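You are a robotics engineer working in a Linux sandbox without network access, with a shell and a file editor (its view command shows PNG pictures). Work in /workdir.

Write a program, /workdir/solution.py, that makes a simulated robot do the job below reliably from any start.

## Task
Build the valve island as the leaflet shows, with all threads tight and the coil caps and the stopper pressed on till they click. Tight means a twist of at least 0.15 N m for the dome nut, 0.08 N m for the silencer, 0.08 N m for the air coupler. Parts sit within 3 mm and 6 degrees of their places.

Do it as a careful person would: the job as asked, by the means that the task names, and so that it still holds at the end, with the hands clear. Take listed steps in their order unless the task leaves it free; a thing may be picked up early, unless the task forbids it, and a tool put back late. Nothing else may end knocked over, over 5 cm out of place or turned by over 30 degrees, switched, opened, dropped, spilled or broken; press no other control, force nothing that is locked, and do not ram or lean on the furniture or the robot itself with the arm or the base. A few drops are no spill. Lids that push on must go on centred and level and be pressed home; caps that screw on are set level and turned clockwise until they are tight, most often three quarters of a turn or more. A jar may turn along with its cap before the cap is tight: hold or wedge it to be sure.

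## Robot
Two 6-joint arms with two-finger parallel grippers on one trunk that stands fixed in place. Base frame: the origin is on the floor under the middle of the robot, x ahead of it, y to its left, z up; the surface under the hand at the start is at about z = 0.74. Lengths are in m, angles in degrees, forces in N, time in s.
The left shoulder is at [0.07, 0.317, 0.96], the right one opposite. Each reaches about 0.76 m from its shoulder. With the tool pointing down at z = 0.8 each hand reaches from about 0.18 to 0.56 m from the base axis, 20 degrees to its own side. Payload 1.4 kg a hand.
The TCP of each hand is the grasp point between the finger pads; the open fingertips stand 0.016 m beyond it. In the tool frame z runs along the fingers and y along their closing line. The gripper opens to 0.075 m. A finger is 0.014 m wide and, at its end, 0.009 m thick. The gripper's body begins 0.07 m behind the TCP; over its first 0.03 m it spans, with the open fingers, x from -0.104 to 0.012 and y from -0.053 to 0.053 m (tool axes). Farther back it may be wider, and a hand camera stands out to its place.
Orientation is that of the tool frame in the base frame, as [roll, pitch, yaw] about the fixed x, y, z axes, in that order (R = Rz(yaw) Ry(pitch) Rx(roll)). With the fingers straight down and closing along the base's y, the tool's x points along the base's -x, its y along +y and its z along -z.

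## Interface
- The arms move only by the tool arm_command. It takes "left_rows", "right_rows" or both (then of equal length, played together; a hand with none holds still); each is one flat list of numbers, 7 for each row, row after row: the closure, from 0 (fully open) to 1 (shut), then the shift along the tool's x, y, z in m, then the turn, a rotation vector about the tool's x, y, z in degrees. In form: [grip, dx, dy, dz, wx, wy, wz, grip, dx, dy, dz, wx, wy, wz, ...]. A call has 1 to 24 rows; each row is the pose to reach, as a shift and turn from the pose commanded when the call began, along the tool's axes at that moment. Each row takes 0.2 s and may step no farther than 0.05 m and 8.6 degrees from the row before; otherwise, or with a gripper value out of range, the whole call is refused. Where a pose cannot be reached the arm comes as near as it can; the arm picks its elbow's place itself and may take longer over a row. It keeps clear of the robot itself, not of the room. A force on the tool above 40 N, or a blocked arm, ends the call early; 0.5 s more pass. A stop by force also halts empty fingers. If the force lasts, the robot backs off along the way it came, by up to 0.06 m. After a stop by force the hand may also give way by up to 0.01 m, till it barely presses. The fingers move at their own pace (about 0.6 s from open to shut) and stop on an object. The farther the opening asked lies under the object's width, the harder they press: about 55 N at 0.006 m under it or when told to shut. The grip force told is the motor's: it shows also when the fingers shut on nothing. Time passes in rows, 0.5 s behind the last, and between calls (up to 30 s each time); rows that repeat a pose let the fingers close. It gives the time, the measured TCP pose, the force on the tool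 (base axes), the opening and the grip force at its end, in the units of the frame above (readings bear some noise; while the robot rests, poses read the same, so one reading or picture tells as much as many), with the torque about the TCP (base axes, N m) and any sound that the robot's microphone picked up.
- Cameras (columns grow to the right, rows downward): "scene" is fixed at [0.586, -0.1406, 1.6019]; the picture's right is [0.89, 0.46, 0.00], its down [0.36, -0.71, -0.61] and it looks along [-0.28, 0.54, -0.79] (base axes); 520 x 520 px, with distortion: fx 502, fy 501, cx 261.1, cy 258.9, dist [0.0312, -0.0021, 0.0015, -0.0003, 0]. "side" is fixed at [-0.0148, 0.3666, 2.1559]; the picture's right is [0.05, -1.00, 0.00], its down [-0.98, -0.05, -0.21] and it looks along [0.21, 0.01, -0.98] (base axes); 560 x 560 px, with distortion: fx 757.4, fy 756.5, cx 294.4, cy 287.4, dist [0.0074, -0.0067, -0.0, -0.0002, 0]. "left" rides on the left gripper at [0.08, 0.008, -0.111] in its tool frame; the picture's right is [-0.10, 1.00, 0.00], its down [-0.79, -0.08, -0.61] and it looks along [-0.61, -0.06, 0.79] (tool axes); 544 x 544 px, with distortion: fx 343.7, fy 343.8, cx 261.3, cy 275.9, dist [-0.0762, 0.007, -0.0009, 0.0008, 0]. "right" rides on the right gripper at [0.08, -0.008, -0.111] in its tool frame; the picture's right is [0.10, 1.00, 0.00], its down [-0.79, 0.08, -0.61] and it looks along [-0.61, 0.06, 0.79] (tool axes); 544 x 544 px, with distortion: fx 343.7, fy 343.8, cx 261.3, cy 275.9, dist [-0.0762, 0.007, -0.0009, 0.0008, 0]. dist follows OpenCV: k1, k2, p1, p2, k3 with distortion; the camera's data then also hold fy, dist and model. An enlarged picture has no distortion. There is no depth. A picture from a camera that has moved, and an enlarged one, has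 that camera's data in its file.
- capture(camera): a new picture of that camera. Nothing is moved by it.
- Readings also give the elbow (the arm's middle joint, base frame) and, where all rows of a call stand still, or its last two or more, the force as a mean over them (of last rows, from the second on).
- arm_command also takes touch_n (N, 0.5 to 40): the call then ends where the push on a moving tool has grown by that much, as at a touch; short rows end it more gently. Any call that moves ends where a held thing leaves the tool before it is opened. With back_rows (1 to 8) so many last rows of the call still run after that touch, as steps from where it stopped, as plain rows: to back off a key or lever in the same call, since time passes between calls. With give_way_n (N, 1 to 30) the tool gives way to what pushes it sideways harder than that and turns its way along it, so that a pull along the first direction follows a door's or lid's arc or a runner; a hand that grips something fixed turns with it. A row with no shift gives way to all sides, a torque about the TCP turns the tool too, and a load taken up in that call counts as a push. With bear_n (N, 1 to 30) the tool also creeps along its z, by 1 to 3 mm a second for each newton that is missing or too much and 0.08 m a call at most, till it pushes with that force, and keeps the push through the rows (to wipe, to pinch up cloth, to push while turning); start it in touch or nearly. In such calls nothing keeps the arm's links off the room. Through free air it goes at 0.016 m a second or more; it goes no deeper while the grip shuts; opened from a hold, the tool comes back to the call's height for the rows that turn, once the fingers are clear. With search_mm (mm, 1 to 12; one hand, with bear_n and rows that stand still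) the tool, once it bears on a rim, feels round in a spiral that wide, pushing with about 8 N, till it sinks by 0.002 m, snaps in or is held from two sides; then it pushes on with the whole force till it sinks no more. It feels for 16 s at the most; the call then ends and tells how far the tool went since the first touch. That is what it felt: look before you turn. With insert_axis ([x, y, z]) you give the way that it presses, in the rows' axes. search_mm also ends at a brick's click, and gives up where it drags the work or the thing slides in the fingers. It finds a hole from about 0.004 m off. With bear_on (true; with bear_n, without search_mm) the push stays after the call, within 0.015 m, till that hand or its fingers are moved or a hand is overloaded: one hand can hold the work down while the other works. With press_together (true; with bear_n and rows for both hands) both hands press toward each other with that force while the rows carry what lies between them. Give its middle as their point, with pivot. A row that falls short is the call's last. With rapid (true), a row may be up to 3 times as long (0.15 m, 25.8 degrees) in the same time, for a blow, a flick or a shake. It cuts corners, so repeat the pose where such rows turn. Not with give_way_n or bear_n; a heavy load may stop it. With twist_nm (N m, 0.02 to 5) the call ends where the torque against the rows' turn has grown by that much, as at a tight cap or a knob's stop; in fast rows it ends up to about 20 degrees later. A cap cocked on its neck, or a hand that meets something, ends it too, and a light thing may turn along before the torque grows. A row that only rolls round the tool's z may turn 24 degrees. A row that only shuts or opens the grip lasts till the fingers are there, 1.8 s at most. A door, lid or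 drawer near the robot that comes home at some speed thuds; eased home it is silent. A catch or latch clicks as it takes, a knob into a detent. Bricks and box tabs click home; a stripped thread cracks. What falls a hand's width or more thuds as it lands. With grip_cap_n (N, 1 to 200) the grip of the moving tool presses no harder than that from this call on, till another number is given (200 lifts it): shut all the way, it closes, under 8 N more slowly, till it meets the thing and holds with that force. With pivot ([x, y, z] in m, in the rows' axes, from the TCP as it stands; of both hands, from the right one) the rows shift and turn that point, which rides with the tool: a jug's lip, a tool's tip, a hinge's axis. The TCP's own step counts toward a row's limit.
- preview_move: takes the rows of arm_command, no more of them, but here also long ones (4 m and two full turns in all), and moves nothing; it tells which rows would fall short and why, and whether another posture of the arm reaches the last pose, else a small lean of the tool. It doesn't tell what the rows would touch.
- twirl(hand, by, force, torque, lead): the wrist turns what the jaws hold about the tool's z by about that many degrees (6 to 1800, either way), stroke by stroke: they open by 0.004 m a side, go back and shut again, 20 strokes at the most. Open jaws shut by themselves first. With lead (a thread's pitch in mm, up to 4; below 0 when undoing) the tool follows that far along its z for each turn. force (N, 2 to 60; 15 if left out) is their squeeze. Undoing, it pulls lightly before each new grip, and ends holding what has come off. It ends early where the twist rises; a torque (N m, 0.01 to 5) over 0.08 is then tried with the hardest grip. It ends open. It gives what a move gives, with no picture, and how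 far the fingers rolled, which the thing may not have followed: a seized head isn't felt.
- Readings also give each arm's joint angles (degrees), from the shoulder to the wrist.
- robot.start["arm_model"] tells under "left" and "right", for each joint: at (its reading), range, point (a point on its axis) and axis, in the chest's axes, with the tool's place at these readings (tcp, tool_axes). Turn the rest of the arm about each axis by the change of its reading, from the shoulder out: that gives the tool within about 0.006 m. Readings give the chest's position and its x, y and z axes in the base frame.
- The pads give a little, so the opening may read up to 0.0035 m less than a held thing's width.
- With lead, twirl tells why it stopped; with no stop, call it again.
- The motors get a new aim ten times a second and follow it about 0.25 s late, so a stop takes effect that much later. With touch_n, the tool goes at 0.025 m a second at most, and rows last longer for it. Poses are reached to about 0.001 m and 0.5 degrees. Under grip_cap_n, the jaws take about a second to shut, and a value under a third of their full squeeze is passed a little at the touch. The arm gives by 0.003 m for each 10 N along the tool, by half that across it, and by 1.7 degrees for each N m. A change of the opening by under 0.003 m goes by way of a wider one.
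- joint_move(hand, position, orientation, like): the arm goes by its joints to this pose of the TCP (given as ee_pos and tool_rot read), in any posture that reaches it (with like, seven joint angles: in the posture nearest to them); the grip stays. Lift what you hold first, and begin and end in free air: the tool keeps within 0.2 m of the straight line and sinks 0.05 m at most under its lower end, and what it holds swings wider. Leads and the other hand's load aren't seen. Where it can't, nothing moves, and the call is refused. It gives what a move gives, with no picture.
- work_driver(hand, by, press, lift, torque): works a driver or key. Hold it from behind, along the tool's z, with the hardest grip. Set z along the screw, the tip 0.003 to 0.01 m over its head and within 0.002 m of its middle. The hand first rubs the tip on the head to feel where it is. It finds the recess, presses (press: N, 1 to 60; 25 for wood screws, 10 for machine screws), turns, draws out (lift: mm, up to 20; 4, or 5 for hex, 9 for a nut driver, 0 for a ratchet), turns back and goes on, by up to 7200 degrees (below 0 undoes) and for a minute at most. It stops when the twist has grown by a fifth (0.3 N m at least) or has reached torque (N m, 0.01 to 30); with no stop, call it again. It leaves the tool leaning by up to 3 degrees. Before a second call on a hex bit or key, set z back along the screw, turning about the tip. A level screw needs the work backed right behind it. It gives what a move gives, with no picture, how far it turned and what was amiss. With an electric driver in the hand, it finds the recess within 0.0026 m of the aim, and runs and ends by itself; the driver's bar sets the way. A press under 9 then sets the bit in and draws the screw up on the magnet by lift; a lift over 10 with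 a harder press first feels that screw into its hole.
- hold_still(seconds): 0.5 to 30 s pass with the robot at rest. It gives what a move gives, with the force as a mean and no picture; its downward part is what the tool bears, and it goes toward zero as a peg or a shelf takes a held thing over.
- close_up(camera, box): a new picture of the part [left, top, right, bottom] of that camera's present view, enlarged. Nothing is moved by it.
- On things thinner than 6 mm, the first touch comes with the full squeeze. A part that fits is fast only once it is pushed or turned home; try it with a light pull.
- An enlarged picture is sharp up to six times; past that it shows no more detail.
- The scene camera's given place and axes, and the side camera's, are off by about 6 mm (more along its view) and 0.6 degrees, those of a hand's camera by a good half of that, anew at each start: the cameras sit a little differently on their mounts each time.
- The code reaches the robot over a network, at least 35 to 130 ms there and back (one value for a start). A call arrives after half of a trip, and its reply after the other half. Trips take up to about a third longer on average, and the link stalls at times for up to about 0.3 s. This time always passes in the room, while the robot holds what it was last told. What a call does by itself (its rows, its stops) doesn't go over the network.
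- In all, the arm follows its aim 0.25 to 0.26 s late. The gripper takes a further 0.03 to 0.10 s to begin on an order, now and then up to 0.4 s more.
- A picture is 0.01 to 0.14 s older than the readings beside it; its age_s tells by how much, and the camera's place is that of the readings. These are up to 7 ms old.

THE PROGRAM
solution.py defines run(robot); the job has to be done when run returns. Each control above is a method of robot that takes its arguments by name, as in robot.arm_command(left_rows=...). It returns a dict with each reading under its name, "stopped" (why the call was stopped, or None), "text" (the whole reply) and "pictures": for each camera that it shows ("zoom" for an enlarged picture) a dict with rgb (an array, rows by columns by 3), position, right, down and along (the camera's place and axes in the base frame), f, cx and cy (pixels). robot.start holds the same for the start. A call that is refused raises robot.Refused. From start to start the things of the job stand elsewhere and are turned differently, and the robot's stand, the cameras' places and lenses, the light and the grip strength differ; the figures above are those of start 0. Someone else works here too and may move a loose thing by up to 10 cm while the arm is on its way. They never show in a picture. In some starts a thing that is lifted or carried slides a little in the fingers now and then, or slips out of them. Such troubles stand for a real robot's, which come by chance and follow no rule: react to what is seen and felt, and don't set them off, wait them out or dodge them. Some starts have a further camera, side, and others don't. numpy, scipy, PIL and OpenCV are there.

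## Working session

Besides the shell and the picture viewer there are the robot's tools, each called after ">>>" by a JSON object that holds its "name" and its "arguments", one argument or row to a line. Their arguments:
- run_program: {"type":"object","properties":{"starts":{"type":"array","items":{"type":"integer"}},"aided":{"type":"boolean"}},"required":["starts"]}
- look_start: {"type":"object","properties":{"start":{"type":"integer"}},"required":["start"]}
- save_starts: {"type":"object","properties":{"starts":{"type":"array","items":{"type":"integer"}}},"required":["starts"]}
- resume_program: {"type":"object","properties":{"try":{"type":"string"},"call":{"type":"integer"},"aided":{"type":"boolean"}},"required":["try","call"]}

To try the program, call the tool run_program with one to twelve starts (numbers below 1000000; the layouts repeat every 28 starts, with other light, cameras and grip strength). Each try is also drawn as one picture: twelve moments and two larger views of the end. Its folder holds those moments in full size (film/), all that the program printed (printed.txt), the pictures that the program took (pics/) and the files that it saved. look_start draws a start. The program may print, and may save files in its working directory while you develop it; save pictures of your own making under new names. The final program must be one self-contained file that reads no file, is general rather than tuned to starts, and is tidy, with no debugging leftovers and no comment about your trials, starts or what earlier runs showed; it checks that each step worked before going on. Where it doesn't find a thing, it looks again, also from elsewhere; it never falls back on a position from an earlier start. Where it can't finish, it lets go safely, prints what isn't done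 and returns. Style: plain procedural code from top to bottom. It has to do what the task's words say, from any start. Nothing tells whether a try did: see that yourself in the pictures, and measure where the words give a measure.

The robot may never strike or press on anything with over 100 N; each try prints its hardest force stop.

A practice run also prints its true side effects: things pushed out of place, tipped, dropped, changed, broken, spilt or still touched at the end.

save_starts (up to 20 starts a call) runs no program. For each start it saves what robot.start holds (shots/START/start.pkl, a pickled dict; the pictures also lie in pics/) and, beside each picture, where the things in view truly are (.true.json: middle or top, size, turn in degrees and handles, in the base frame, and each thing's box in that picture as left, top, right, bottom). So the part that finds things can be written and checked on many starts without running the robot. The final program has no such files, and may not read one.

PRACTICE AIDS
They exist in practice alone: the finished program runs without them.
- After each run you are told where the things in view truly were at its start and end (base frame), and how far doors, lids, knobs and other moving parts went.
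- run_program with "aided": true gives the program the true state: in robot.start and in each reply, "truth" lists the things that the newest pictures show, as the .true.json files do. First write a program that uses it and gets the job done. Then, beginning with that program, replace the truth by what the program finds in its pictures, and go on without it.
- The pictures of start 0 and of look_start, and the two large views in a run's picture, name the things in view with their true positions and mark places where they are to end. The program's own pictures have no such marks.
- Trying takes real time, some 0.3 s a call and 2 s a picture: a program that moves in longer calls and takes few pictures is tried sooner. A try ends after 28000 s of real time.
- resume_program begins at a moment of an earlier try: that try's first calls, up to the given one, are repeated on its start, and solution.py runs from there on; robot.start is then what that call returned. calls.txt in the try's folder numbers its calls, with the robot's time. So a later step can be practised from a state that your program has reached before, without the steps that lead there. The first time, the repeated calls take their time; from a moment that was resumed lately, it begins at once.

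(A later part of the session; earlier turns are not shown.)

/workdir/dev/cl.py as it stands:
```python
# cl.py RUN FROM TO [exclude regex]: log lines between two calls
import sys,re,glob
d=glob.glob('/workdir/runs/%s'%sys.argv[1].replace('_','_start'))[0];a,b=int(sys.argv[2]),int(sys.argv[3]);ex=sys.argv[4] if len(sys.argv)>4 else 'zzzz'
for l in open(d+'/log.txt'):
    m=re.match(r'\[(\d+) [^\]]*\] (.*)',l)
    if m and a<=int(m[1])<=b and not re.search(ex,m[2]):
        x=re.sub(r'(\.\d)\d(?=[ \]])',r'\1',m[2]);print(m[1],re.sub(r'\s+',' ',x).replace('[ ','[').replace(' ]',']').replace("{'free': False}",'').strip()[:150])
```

```bash
cd /workdir; python dev/cl.py 035_142 60 260 'measure [0-9]+ (work|fingers)|drive|seat off' | cut -c1-150 | head -90
```

```text
61 measure 20 bar OK q 0.6 sup 108 strain 0.3 moved [2.1 0.5 0.5] [0.1 -0.1 0.1]
63 measure 21 bar OK q 0.6 sup 118 strain 3.0 moved [0.4 1.5 0.4] [0.1 -0.1 0.0]
65 shut bar from 28.7 to 15.3 (16.0) site in tool [-1.5 -2.0 13.5]
67 measure 22 bar OK q 0.8 sup 111 strain 1.5 moved [-0.3 0.4 -1.2] [-0.0 0.2 0.5]
67 SWEEP cost 24.2 [0. 120. 0.] tilt 33 slope 40
73 release cost 2.2 [313. 96.] lean 0 up 1.0
76 measure 24 bar OK q 0.6 sup 90 strain 12.8 moved [0.4 0.2 3.5] [0. -3.2 0.4]
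92 STOCK 2 None gone [] new ['gasket [162. 372. 0.] up [0. 0. 1.]'] missing {}
92 PUSHED True ['gasket [265. 542. 6.] up [-0. 0. 1.]', 'gasket [503. 649. 0.] up [-0. 0. 1.]', 'gasket [162. 372. 0.] up [0. 0. 1.]']
92 WORK near gasket [162. 372. 0.] up [0. 0. 1.]
92 WORK push gasket [162. 372. 0.] up [0. 0. 1.]
95 measure 26 gasket OK q 0.7 sup 111 strain 0.5 moved [-0.1 -2.6 0.0] [-0.1 0.0 0.2]
95 plan push left cost 32.5 [6. 45. 0.] bar x-70 pick 0.4
95 take bar left gcost 6.1
98 measure 27 bar OK q 0.7 sup 117 strain 0.4 moved [0.1 -1.3 0.5] [-0.0 0.0 -0.9]
100 measure 28 bar OK q 0.7 sup 95 strain 0.3 moved [-0.2 -0.1 0.3] [-0.0 0.0 -0.0]
102 shut bar from 39.9 to 15.4 (16.0) site in tool [-1.5 -1.1 15.9]
104 measure 29 bar OK q 0.8 sup 94 strain 0.3 moved [-0.0 -0.3 -0.6] [-0.0 0.3 -0.2]
104 SWEEP cost 25.6 [0. 90. 0.] tilt 26 slope 39
109 release cost 1.0 [269. 143.] lean 0 up 1.0
111 measure 31 bar OK q 0.7 sup 88 strain 6.6 moved [0.2 0.5 1.8] [0.0 -1.3 0.4]
126 STOCK 3 None gone ['cap [388. 88. -0.] up [0. -0. 1.]'] new ['gasket [162. 373. 0.] up [0. 0. 1.]', 'cap [387. 28. -0.] up [0. -0. 1.]'] missing {
126 PUSHED True ['gasket [265. 542. 6.] up [-0. 0. 1.]', 'gasket [503. 649. 0.] up [-0. 0. 1.]', 'gasket [162. 373. 0.] up [0. 0. 1.]']
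126 WORK near gasket [162. 373. 0.] up [0. 0. 1.]
126 WORK push gasket [162. 373. 0.] up [0. 0. 1.]
129 measure 33 gasket OK q 0.7 sup 277 strain 0.7 moved [-0.2 -2.4 0.0] [-0.0 -0.1 0.1]
129 plan push left cost 29.0 [0. 120. 0.] bar x-70 pick 0.3
129 take bar left gcost 6.1
131 measure 34 bar OK q 0.7 sup 94 strain 0.0 moved [-0.3 0.2 -0.1] [-0. -0.0 -0.1]
133 measure 35 bar OK q 0.6 sup 92 strain 0.5 moved [0.4 0.0 -0.1] [-0.0 -0.0 -0.0]
135 shut bar from 39.8 to 15.6 (16.0) site in tool [-1.0 0.6 14.7]
137 measure 36 bar OK q 0.8 sup 91 strain 0.8 moved [0.3 -0.5 -0.4] [-0. 0.1 -0.4]
137 SWEEP cost 22.5 [0. 120. 0.] tilt 28 slope 39
143 release cost 0.8 [194. 145.] lean 0 up 1.0
145 measure 38 bar FAIL q 0.3 sup 41 strain -1.0 moved [0. 0. 0.] [0. 0. 0.]
145 measure 39 bar FAIL q 0.3 sup 43 strain -1.0 moved [0. 0. 0.] [0. 0. 0.]
145 measure 40 bar OK q 0.8 sup 128 strain 27.4 moved [-14.4 0.5 48.8] [-0.0 -40.2 0.3]
146 RECOVER
148 release cost 1.1 [269. 143.] lean 0 up 1.0
150 measure 41 bar FAIL q 0.0 sup 6 strain -1.0 moved [0. 0. 0.] [0. 0. 0.]
150 measure 42 bar FAIL q 0.3 sup 66 strain -1.0 moved [0. 0. 0.] [0. 0. 0.]
150 measure 43 bar FAIL q 0.3 sup 72 strain -1.0 moved [0. 0. 0.] [0. 0. 0.]
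150 MISHAP RuntimeError('the bar is not in the fingers as it was') in ['free_hands', 'put_aside', 'lower_onto', 'find_in_hand']
150 RECOVER
152 release cost 0.9 [325. -24.] lean 0 up 1.0
154 measure 44 bar FAIL q 0.3 sup 69 strain -1.0 moved [0. 0. 0.] [0. 0. 0.]
154 measure 45 bar FAIL q 0.3 sup 71 strain -1.0 moved [0. 0. 0.] [0. 0. 0.]
154 measure 46 bar FAIL q 0.3 sup 71 strain -1.0 moved [0. 0. 0.] [0. 0. 0.]
154 MISHAP RuntimeError('the bar is not in the fingers as it was') in ['free_hands', 'put_aside', 'lower_onto', 'find_in_hand']
154 RECOVER
156 release cost 1.1 [343. 111.] lean 0 up 1.0
158 measure 47 bar OK q 0.4 sup 78 strain 0.8 moved [4.7 -2.0 11.3] [-0.7 -10.3 -1.4]
160 measure 48 bar OK q 0.4 sup 78 strain 0.2 moved [1.1 0.1 0.0] [0.1 0.1 0.0]
174 STOCK 4 None gone ['gasket [163. 495. 0.] up [0. 0. 1.]'] new ['gasket [132. 472. 0.] up [0. 0. 1.]', 'bar [342. 109. -0.] up [0. 0. 1.]'] missing
174 WORK gasket [-46. -12.]
174 plan gasket left cost 6.6 w 48 tilt 22 gasket [132. 472. 0.] up [0. 0. 1.]
174 take gasket left gcost 1.5
176 measure 49 gasket OK q 0.8 sup 125 strain 5.2 moved [1.2 2.7 0.9] [0.1 -0.2 -0.1]
178 measure 50 gasket OK q 0.8 sup 343 strain 5.9 moved [-1.0 0.3 0.6] [0.0 -0.1 0.0]
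180 shut gasket from 72.2 to 47.2 (48.0) site in tool [-0.6 0.9 16.8]
182 measure 51 gasket OK q 0.8 sup 183 strain 2.7 moved [0.4 0.0 0.2] [0.3 -0.6 -0.5]
185 measure 54 gasket OK q 0.8 sup 231 strain 2.4 moved [-0.1 0. 0.2] [0.2 -0.9 -0.1]
185 MISHAP RuntimeError('the gasket has slid too far in the fingers') in ['fetch', 'enter']
185 RECOVER
187 release cost 1.5 [370. 545.] lean 0 up 1.0
189 measure 55 gasket OK q 0.7 sup 263 strain 0.5 moved [0.0 0.0 0.0] [0.0 0.4 -0.0]
202 STOCK 5 None gone [] new ['gasket [373. 542. 0.] up [0. 0. 1.]'] missing {}
202 WORK gasket [-46. -12.]
202 plan gasket left cost 4.9 w 48 tilt 0 gasket [373. 542. 0.] up [0. 0. 1.]
202 take gasket left gcost 0.0
204 measure 56 gasket OK q 0.8 sup 157 strain 2.1 moved [3.8 -0.0 0.7] [-0.1 -0.2 0.3]
206 measure 57 gasket OK q 0.7 sup 404 strain 1.0 moved [0.1 -0.5 0.3] [-0.1 -0.1 -0.0]
208 shut gasket from 71.8 to 47.6 (48.0) site in tool [0.1 0.0 14.4]
210 measure 58 gasket OK q 0.7 sup 193 strain 0.8 moved [0.3 0.1 -0.3] [0.0 -0.2 0.1]
214 measure 61 gasket OK q 0.8 sup 284 strain 0.5 moved [0.0 -0.0 -0.1] [-0.1 -0.0 -0.0]
216 measure 63 gasket OK q 0.8 sup 288 strain 0.1 moved [0.0 -0.0 -0.0] [-0.0 0.0 -0.0]
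218 measure 65 gasket OK q 0.8 sup 249 strain 0.1 moved [-0.0 -0.0 0.0] [-0.0 -0.0 -0.0]
218 ENTERED gasket tries 1 off [0.0 0.2 5.7] [0.1 -0.1 -0.1] F [-0.9 0.3 1.3] M [0.0 0.0 -0.0] w 47.6
224 measure 67 gasket OK q 0.8 sup 158 strain 0.3 moved [0.2 0.5 -0.0] [0.1 0.1 0.2]
224 CHECK gasket [0.1 0.5 0.0] [0.1 0.1 0.2] manifold [0.7 1.8 -0.6]
224 DONE gasket
224 WORK gasket [0. -12.]
224 plan gasket left cost 7.3 w 48 tilt 25 gasket [503. 649. 0.] up [-0. 0. 1.]
224 take gasket left gcost 1.7
227 measure 68 gasket OK q 0.8 sup 164 strain 1.6 moved [-1.9 3.4 0.1] [0.2 0.1 0.1]
229 measure 69 gasket OK q 0.8 sup 303 strain 0.7 moved [0.2 0.1 0.4] [0.0 -0.0 0.0]
231 shut gasket from 71.4 to 47.2 (48.0) site in tool [3.7 1.0 16.1]
233 measure 70 gasket OK q 0.8 sup 208 strain 0.6 moved [0.5 0.0 0.2] [0.0 0.0 0.2]
236 measure 73 gasket OK q 0.8 sup 280 strain 0.2 moved [0.1 0.0 -0.0] [0.0 -0.0 0.1]
238 measure 75 gasket OK q 0.7 sup 262 strain 0.2 moved [0.0 0. -0.0] [0.1 -0.0 0.1]
```

```bash
cd /workdir/runs/035_start142/m; python - <<'E'
import cv2,glob,numpy as np
ims=[cv2.resize(cv2.imread(glob.glob('%d_*.jpg'%n)[0]),(330,330)) for n in (283,284,285,286,287,288)]
cv2.imwrite('/workdir/dev/top.png',np.vstack([np.hstack(ims[:3]),np.hstack(ims[3:])]))
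E
```

```text
(no output)
```

View /workdir/dev/top.png

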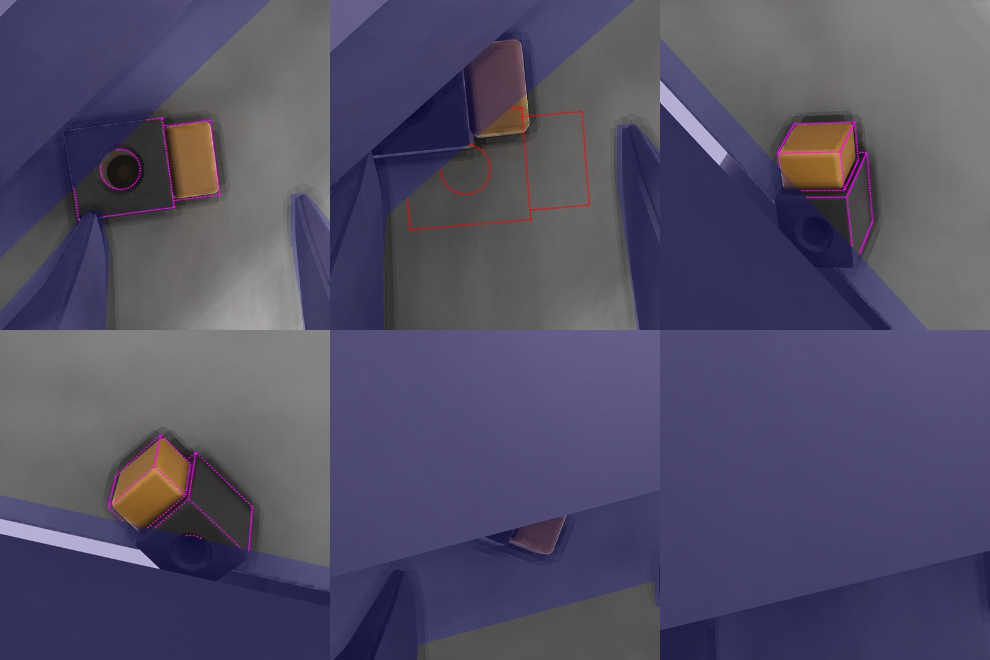

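```bash
cd /workdir; grep -E "near|push|PUSH|SWEEP" runs/035_start146/log.txt | cut -c1-200; echo; python dev/cl.py 035_143 255 320 'measure [0-9]+ (work|fingers)|drive|seat off' | cut -c1-150; echo;  python dev/cl.py 035_159 225 290 'measure [0-9]+ (work|fingers)|drive|seat off' | cut -c1-150
```

```text
[120 300/570/107] WORK near stopper [732.  58.   8.] up [ 0.  1. -0.]
[120 300/572/109] WORK push stopper [732.  58.   8.] up [ 0.  1. -0.]
[123 316/639/128] no push
[123 316/640/128] PUSHED False ['stopper [732.  58.   8.] up [ 0.  1. -0.]']

260 measure 116 valve OK q 0.8 sup 189 strain 0.5 moved [-0.5 0.3 -0.0] [0.3 -0.2 -0.0]
260 CHECK valve [-0.4 0.1 0.0] [0.2 -0.3 -0.0] manifold [4.7 16.0 0.5]
260 DONE valve
260 WORK bar [0. -12.]
260 no plan
260 WORK push bar [672. -175. -0.] up [0. -0. 1.]
263 measure 117 bar OK q 0.8 sup 287 strain 4.0 moved [2.5 0.5 -2.9] [0.1 0.2 -0.1]
263 no push
263 PUSHED False ['bar [672. -172. -0.] up [-0. -0.0 1.]']
263 MISHAP RuntimeError('no grasp is open on a bar') in ['fetch']
263 RECOVER
273 STOCK 3 None gone [] new [] missing {}
273 WORK bar [0. -12.]
273 plan bar right cost 27.6 w 16 tilt 48 relay askew 31 bar [672. -172. -0.] up [-0. -0.0 1.]
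273 WORK push bar [672. -172. -0.] up [-0. -0.0 1.]
277 measure 118 bar OK q 0.8 sup 285 strain 2.6 moved [-0.9 1.9 -2.2] [-0.0 0.0 0.0]
277 no push
277 PUSHED False ['bar [672. -173. -0.] up [-0. -0.0 1.]']
277 take bar right gcost 20.6
280 measure 119 bar OK q 0.7 sup 186 strain 6.5 moved [6.0 0.0 -3.4] [0.1 -0.0 -0.2]
282 measure 120 bar OK q 0.6 sup 189 strain 2.2 moved [1.5 -1.1 -0.7] [-0.2 -0.1 0.2]
284 shut bar from 47.0 to 0.0 (16.0) site in tool [6.0 2.4 18.0]
284 MISHAP RuntimeError('the fingers missed the bar') in ['fetch', 'take', 'shut_on']
284 RECOVER
297 STOCK 4 None gone [] new ['bar [660. -171. -0.] up [0. -0. 1.]'] missing {}
297 WORK bar [0. -12.]
297 plan bar right cost 18.4 w 16 tilt 44 relay askew 19 bar [660. -171. -0.] up [0. -0. 1.]
297 take bar right gcost 11.6
300 measure 121 bar OK q 0.8 sup 148 strain 3.4 moved [2.2 1.6 -2.3] [0.2 -0.1 0.4]
302 measure 122 bar OK q 0.7 sup 147 strain 1.0 moved [0.5 -0.0 -0.5] [-0.0 -0.0 -0.0]
304 shut bar from 31.2 to 15.1 (16.0) site in tool [4.1 -0.1 14.0]
306 measure 123 bar OK q 0.6 sup 115 strain 0.3 moved [-0.3 -0.0 -0.8] [-0.0 0.9 -0.0]
306 release cost 4.4 [401. -532.] lean 0 up 1.0
308 measure 124 bar OK q 0.6 sup 115 strain 0.1 moved [0.1 0.0 0.0] [0.1 -0. 0.0]
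311 WORK bar [0. -12.]
311 plan bar right cost 3.2 w 16 tilt 0 bar [403. -533. 0.] up [0. 0. 1.]
311 take bar right gcost 0.0
313 measure 125 bar OK q 0.8 sup 198 strain 1.7 moved [5.2 -0.4 -0.2] [-0.0 -0.0 0.1]
315 measure 126 bar OK q 0.8 sup 203 strain 1.5 moved [0.5 0.3 -0.4] [-0.0 -0.2 -0.0]
318 shut bar from 40.1 to 15.3 (16.0) site in tool [0.9 -0.5 13.6]
320 measure 127 bar OK q 0.8 sup 169 strain 1.0 moved [0.1 -0.0 -0.7] [-0.0 -0.0 -0.0]

229 measure 101 valve OK q 0.8 sup 204 strain 0.3 moved [-0.4 0.2 -0.2] [0.3 0.0 0.2]
229 CHECK valve [-0.3 0.1 -0.1] [0.3 -0.0 0.2] manifold [-11.3 4.5 0.3]
229 DONE valve
229 WORK bar [0. -12.]
229 no plan
229 WORK push bar [737. -124. -0.] up [0. -0. 1.]
232 measure 102 bar OK q 0.8 sup 289 strain 1.2 moved [-1.5 -3.2 -0.8] [0.2 -0.2 0.3]
232 no push
232 PUSHED False ['bar [740. -126. -0.] up [0. 0. 1.]']
232 MISHAP RuntimeError('no grasp is open on a bar') in ['fetch']
232 RECOVER
243 STOCK 4 None gone [] new [] missing {}
243 WORK bar [0. -12.]
243 plan bar right cost 26.3 w 16 tilt 52 relay askew 31 bar [740. -126. -0.] up [0. 0. 1.]
243 WORK push bar [740. -126. -0.] up [0. 0. 1.]
247 measure 103 bar OK q 0.8 sup 284 strain 0.5 moved [0.2 -0.0 -0.8] [0.2 -0.2 0.5]
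247 no push
247 PUSHED False ['bar [741. -127. -0.] up [0.0 0. 1.]']
247 take bar right gcost 17.8
249 measure 104 bar OK q 0.8 sup 186 strain 2.9 moved [6.1 -1.9 -1.2] [-0.2 0.0 -0.1]
251 measure 105 bar OK q 0.8 sup 222 strain 1.5 moved [-0.4 -1.0 -0.4] [-0.3 0.1 -0.1]
253 shut bar from 38.9 to 0.0 (16.0) site in tool [10.7 0.6 13.6]
253 MISHAP RuntimeError('the fingers missed the bar') in ['fetch', 'take', 'shut_on']
253 RECOVER
266 STOCK 5 None gone [] new ['bar [747. -127. -0.] up [-0. -0. 1.]'] missing {}
266 WORK bar [0. -12.]
266 plan bar right cost 33.9 w 16 tilt 52 relay askew 33 bar [747. -127. -0.] up [-0. -0. 1.]
266 WORK push bar [747. -127. -0.] up [-0. -0. 1.]
270 measure 106 bar OK q 0.8 sup 291 strain 2.4 moved [1.1 -2.0 -2.6] [0.1 -0.4 0.3]
270 no push
270 PUSHED False ['bar [751. -127. -0.] up [0.0 -0. 1.]']
270 take bar right gcost 24.7
272 measure 107 bar OK q 0.4 sup 62 strain 2.5 moved [4.4 1.9 0.1] [0.0 -0.0 -2.1]
274 measure 108 bar FAIL q 0.0 sup 0 strain -1.0 moved [0. 0. 0.] [0. 0. 0.]
276 shut bar from 43.1 to 15.8 (16.0) site in tool [2.4 -0.2 13.9]
278 measure 109 bar OK q 0.7 sup 14 strain 0.3 moved [0.7 0. -0.3] [0.4 1.7 -0.0]
278 release cost 6.8 [559. -295.] lean 2 up 1.0
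280 measure 110 bar OK q 0.7 sup 14 strain 0.1 moved [0.4 -0.1 1.2] [0.0 -0.7 -0.1]
283 WORK bar [0. -12.]
283 plan bar right cost 4.7 w 16 tilt 25 bar [560. -294. 0.] up [0. 0. 1.]
283 take bar right gcost 1.3
285 measure 111 bar OK q 0.8 sup 155 strain 5.0 moved [5.3 1.3 1.9] [-0.1 -0.4 1.7]
287 measure 112 bar OK q 0.7 sup 180 strain 4.7 moved [1.7 0.0 -0.6] [-0.0 -0.4 -0.]
289 shut bar from 40.4 to 15.4 (16.0) site in tool [2.3 1.4 15.1]
```

```bash
cd /workdir; cat src/l_mounting.py; sed -n 1,213p src/h_looking.py | grep -n "^def " 
```

```text
# ---------------------------------------------------------------- fitting parts on the manifold

PRESSED = ("cap", "stopper")


def over_seat(cell, seat, height):
    """The tool's pose that holds the part at a height over a pose on the manifold."""
    return moved(manifold_pose(cell) @ seat, UP * height) @ inverse(held_pose(cell))


def seat_error(cell, seat, x=None):
    """How the followed part lies off a pose on the manifold, along and about the manifold's axes."""
    return unshift(pose(p=-seat[:3, 3]) @ inverse(manifold_pose(cell, x)) @ part_pose(cell, x) @ inverse(pose(seat[:3, :3])))


def look_at_seat(cell, thing, whole=False):
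    """Measures the manifold and the held part in one picture, after a wider one if asked."""
    if whole:
        thing.pose = part_pose(cell)
        find_work(cell, shoot(cell, cell.holder))
    view = view_part(cell, cell.holder, thing, max(0.045 - MODELS[thing.kind].radius, 0.012))
    if not measure_manifold(cell, view) and not whole:
        find_work(cell, shoot(cell, cell.holder))
    find_in_hand(cell, view, thing)


def enter(cell, plan, seat):
    """Lowers the held part onto its pins or stud, or into its hole; where it lands beside them, it hops and tries again."""
    hand, thing, entry, dip = plan.hand, plan.thing, seat.entry, max(6 * MM + seat.rest / 3, 0.28 * seat.entry)
    cell.tried.append(over_seat(cell, plan.seat, 0))
    arrive(cell, hand, over_seat(cell, plan.seat, entry), 22 * MM, without=[thing])
    loosen_grip(cell, 0.3 * MM)
    look_at_seat(cell, thing, True)
    sight = (inverse(manifold_pose(cell)) @ (part_pose(cell) - camera_pose(cell, hand)))[:3, 3] * [1, 1, 0]
    goal = moved(plan.seat, seat.lead * sight / norm(sight))
    for attempt in range(10):
        if pose_costs(cell, hand, over_seat(cell, goal, seat.rest + 2 * MM)[None], cell.arms[hand].width, obstacles(cell, [thing])) == np.inf:
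            raise RuntimeError(f"the {thing.kind} has slid too far in the fingers")
        if attempt or norm(seat_error(cell, goal)[:2]) > 6 * MM or norm(seat_error(cell, goal)[3:]) > 4 * DEG:
            arrive(cell, hand, over_seat(cell, goal, entry), 8 * MM, without=[thing])
        else:
            close_in(cell, hand, over_seat(cell, goal, entry), 9 * MM)
        look_at_seat(cell, thing)
        close_in(cell, hand, over_seat(cell, goal, entry), -dip, False)
        loosen_manifold(cell, 0.7 * MM)
        loosen_grip(cell, 0.3 * MM)
        look_at_seat(cell, thing)
        height = seat_error(cell, goal)[2]
        if thing.kind in THREADED and not seat.rest < height < entry and (height < entry or cell.arms[hand].force[2] > 2):
            learn(cell, lambda x: seat_error(cell, goal, x)[2:3] - np.clip(height, seat.rest, entry), np.eye(1) / (0.4 * MM) ** 2)
        error = seat_error(cell, goal)
        sunk = error[2] < max(entry - dip / 2, (entry + seat.rest) / 2) + 1.5 * MM * (thing.kind == "nut")
        if sunk and norm(error[:2]) < (1.7 * MM if thing.kind == "nut" else 2.5 * MM):
            learn(cell, lambda x: seat_error(cell, plan.seat, x)[:2], np.eye(2) / (0.4 * MM) ** 2)
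            thing.seat, thing.fast = moved(plan.seat, UP * seat.rest), False
            return
        glide(cell, hand, [moved(tool_pose(cell, hand), UP * (entry + 10 * MM - error[2]))], last=0.01)
        loosen_manifold(cell, 0.7 * MM)
    raise RuntimeError(f"the {thing.kind} does not go onto its seat")


def clicked(cell):
    """Whether a catch was heard to take, and not to give again."""
    return max(cell.sounds.rfind("snap"), cell.sounds.rfind("click")) > cell.sounds.rfind("pop")


def press_home(cell, hand, goal, forces):
    """Presses down at a pose ever harder till a click is heard, and eases off."""
    for force in forces:
        if not clicked(cell):
            bear_down(cell, hand, goal, force)
    bear_down(cell, hand, tool_pose(cell, hand), 0)


def push_top(cell, thing):
    """Presses on a part that stands on its seat with the shut fingertips; gives the hand that did it."""
    top = MODELS[thing.kind].corners[:, 2].max() / MM
    stroke = plan_stroke(cell, thing, site((0, 0, top), 0, 0, top), STROKE_STEP, None)
    hover_seated(cell, stroke.hand, thing, stroke.grip, stroke.site)
    work_fingers(cell, stroke.hand, 0, 30)
    reach_grip(cell, stroke.hand, moved(thing.pose @ stroke.grip, 4 * MM * UP), stroke.site)
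    press_home(cell, stroke.hand, thing.pose @ stroke.grip, (7, 12, 18, 25))
    glide(cell, stroke.hand, [backed_off(thing.pose @ stroke.grip, 25 * MM)], last=0.015)
    work_fingers(cell, stroke.hand, 30 * MM)
    return stroke.hand


def check_seat(cell, hand, thing, seat):
    """Looks, from elsewhere too, whether a part that was let go sits on its seat; one that does not is loose again."""
    loosen_manifold(cell, 1.5 * MM)
    goal, thing.seat = pose(thing.seat[:3, :3], seat.pose[:3, 3]), None
    remodel(cell)
    doubt = np.array([0.7 * MM, 0.7 * MM, 1.5 * MM, 2 * DEG, 2 * DEG, (8 if thing.kind in THREADED else 2) * DEG])
    for attempt in range(3):
        thing.pose = manifold_pose(cell) @ goal
        view = shoot(cell, hand) if hand and not attempt else look_at(cell, middle_of(thing), (0.16, 0.22))
        if view is None:
            continue
        find_work(cell, view)
        for scale in (1, 3):
            set_part(cell, manifold_pose(cell) @ goal, scale * doubt)
            if measure_part(cell, view_part(cell, view.hand, thing, 0.012), thing):
                centred = learn(cell, lambda x: seat_error(cell, goal, x)[:2], np.eye(2) / (0.6 * MM) ** 2, limit=16) < 16
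                error = seat_error(cell, goal)
                if centred and error[2] < (1.5 if thing.kind == "gasket" else 2.2) * MM and norm(error[3:5]) < 5 * DEG:
                    thing.seat = goal
                    return remodel(cell)
                cell.handled = None
                break
    thing.fast = False
    raise RuntimeError(f"the {thing.kind} does not sit right")


# ---------------------------------------------------------------- screwing
#
# A part is run down its thread in long strokes, till the twist rises. Then it is gripped anew,
# and turned on slowly till the twist is well over the one asked.

STROKE_STEP = 10 * DEG
PITCH = 1 * MM
TIGHT = {"nut": 0.15, "silencer": 0.08, "coupler": 0.08}
TURNING_SITES = {"nut": site((0, 0, 5.5), 90, 10, 3.5, 55),
                 "silencer": site((0, 0, 28), 90, 14, 21, 55),
                 "coupler": site((0, 0, 34), 90, 21.8, 26, 55)}


def stroke_costs(cell, hand, thing, start, width):
    """The cost of each pose of a clockwise turn about a part from a tool pose, with shut and with open fingers."""
    poses = np.array([spun(start, -k * STROKE_STEP, thing.pose[:3, 3]) for k in range(36)])
    columns = obstacles(cell, [thing])
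    return [pose_costs(cell, hand, poses, width + margin, columns) for margin in (4 * MM, 10 * MM)]


def longest_stroke(shut, wide, most):
    """The merit and the angle of the best stroke from the first of some poses."""
    ahead = np.arange(1, int(most / STROKE_STEP + 1.5))
    angles = ahead * STROKE_STEP
    merits = angles * max(1, 2 / most) - 0.35 / angles - np.cumsum(np.where(shut[ahead] < 3, 0.06 * shut[ahead] ** 2, np.inf)) - 0.4 * wide[ahead]
    return merits.max(), angles[merits.argmax()] * np.isfinite(merits.max())


def plan_stroke(cell, thing, place, most, last_hand):
    """The best stroke on a seated part, a nut being gripped by its flats: the hand, its pose in the part's frame and the angle."""
    best = Record(merit=-np.inf)
    for hand, tilt in itertools.product(working_hands(cell), np.array([0, 15, 28, 40, -12]) * DEG):
        start = thing.pose @ grasp_at(place, 1, tilt)
        shut, wide = stroke_costs(cell, hand, thing, start, place.width)
        for k in range(0, 36, 6 if thing.kind == "nut" else 1):
            merit, angle = longest_stroke(np.roll(shut, -k), np.roll(wide, -k), most)
            first = spun(start, -k * STROKE_STEP, thing.pose[:3, 3])
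            merit -= 0.6 * wide[k] + 1.2 * abs(tilt) + 0.3 * (hand != last_hand) + 0.5 * repeat_costs(cell, first)
            if merit > best.merit:
                best = Record(merit=merit, hand=hand, site=place, grip=inverse(thing.pose) @ first, angle=angle)
    if best.merit == -np.inf:
        raise RuntimeError(f"no hand has room to work on the {thing.kind}")
    return best


def hover_seated(cell, hand, thing, grip, place):
    """Brings the open fingers over a part that is on the manifold; grip is the tool's pose in the part's frame."""
    for attempt in range(3):
        goal = thing.pose @ grip
        arrive(cell, hand, goal, depth_of(thing, goal) + 8 * MM, best_opening(cell, thing, goal, place.width))
        view = shoot(cell, hand, middle_of(thing), 0.055)
        if not measure_manifold(cell, view):
            find_work(cell, shoot(cell, hand))
        set_part(cell, thing.pose, np.array([0.3 * MM, 0.3 * MM, 0.5 * MM, 0.5 * DEG, 0.5 * DEG, 8 * DEG]))
        if thing.kind == "nut" and measure_part(cell, view, thing):
            thing.seat = spun(thing.seat, seat_error(cell, thing.seat)[5])
        refresh(cell)
        gap = unshift(inverse(goal) @ thing.pose @ grip)
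        if norm(gap[:3]) < 7 * MM and norm(gap[3:]) < 12 * DEG:
            break


def grip_seated(cell, hand, thing, grip, place):
    cell.tried.append(thing.pose @ grip)
    hover_seated(cell, hand, thing, grip, place)
    reach_grip(cell, hand, thing.pose @ grip, place, 3.5 * MM if thing.kind == "nut" else 6 * MM)
    shut_on(cell, hand, thing, place)
    cell.tried.pop()
    set_part(cell, thing.pose, np.full(6, 0.5 * MM))
    reframe_part(cell, hand)


def twist_on(cell, hand, angle, twist):
    """Turns the held part on from where the robot's aim stands, so that nothing shifts sideways; tells whether the twist rose that much."""
    tool, axis, n = tool_pose(cell, hand), part_pose(cell)[:3, 3], int(angle / (2.5 * DEG)) + 1
    steps = [unshift(inverse(tool) @ spun(tool, -angle * min(k + 1, n) / n, axis)) for k in range(n + 1)]
    rows = [float(x) for step in steps for x in (1, *step[:3], *step[3:] / DEG)]
    reply = cell.robot.arm_command(**{hand + "_rows": rows}, twist_nm=float(twist))
    take_readings(cell, reply)
    lose_aim(cell, hand)
    return "torque" in (reply["stopped"] or "")


def turn_held(cell, hand, thing, angle, pace, twist, again=0.0):
    """Turns the held part clockwise about its own axis, bearing lightly on it; tells whether the twist rose that much.

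    With again, the twist has to rise a second time within that further angle.
    """
    n, start = int(angle / pace) + 1, tool_pose(cell, hand)
    poses = np.array([spun(start, -angle * k / n, part_pose(cell)[:3, 3]) for k in range(n + 1)])
    lean = np.clip(np.diff(joints_for(cell, hand, poses), axis=0) / PRESLIDING, -1, 1)
    postures = list(joints_for(cell, hand, poses[1:], lean))
    risen = drive(cell, hand, [row(q, push=np.r_[-2 * UP, 0, 0, 0]) for q in postures + postures[-1:]], False, twist_nm=float(twist))
    if risen and again:
        risen = twist_on(cell, hand, again, twist)
    turned = (0.5 - unshift(tool_pose(cell, hand) @ inverse(start))[5]) % (2 * np.pi) - 0.5
    thing.seat = moved(spun(thing.seat, seat_error(cell, thing.seat)[5]), -UP * PITCH * turned / (2 * np.pi))
    return risen


def start_thread(cell, hand, thing):
    """Gives the part its first turn, and feels by a light pull whether its thread has caught."""
    angle = longest_stroke(*stroke_costs(cell, hand, thing, tool_pose(cell, hand), cell.arms[hand].width), 150 * DEG)[1]
    height = tool_pose(cell, hand)[2, 3]
    turn_held(cell, hand, thing, max(angle, 30 * DEG), 7 * DEG, 0.2)
    if cell.arms[hand].force[2] > -2.5:
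        bear_down(cell, hand, moved(tool_pose(cell, hand), 3 * MM * UP), -3)
    if tool_pose(cell, hand)[2, 3] > height + 5 * MM:
        thing.seat = None
        raise RuntimeError(f"the thread of the {thing.kind} has not caught")
    let_go(cell, hand, thing)


def screw_in(cell, hand, thing, seat):
    """Turns a part in its thread, stroke by stroke, till it is tight; gives the hand that did it."""
    snug, tight, pulls = False, False, 0
    for attempt in range(50):
        loosen_manifold(cell, 2 * MM)
        refresh(cell)
        left = (thing.seat - seat.pose)[2, 3] / PITCH * 2 * np.pi
        stroke = plan_stroke(cell, thing, TURNING_SITES[thing.kind], (80 if snug else 240) * DEG, hand)
        hand = stroke.hand
        grip_seated(cell, hand, thing, stroke.grip, stroke.site)
        if snug:
            twist = TIGHT[thing.kind] * np.clip(2.2 - 0.1 * pulls, 1.1, 1.45)
            tight = turn_held(cell, hand, thing, 0.7 * stroke.angle, 2.5 * DEG, twist, 0.3 * stroke.angle)
            tight &= left < 300 * DEG or pulls > 1
            snug, pulls = left - stroke.angle < 300 * DEG, pulls + 1
        else:
            snug = turn_held(cell, hand, thing, stroke.angle, 7 * DEG, 0.15 if left - stroke.angle > 300 * DEG else 0.065)
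            snug |= left - stroke.angle < -300 * DEG
        thing.seat[2, 3] = max(thing.seat[2, 3], seat.pose[2, 3] - PITCH)
        let_go(cell, hand, thing)
        if tight:
            return hand
    raise RuntimeError(f"the {thing.kind} does not come tight")
8:def hide_robot(cell, view, own=None):
25:def allow_for_exposure(view, things):
35:def bench_colour(cell, view):
41:def shoot(cell, hand, middle=None, radius=0.0):
65:def piece_together(lens, tiles):
84:def scene_view(cell, places):
106:def table_places(T, xs, ys, step=0.02):
114:def likely_poses(shape, T, doubt):
122:def colour_guess(view, shape, T, others, shifts, turns):
132:def measure(cell, view, shape, place, others=(), least=0.4, count=None):
171:def in_front(view, thing):
179:def refresh(cell):
186:def remodel(cell):
193:def measure_manifold(cell, view):
199:def find_work(cell, view):
208:def measure_fingers(cell, hand):
```

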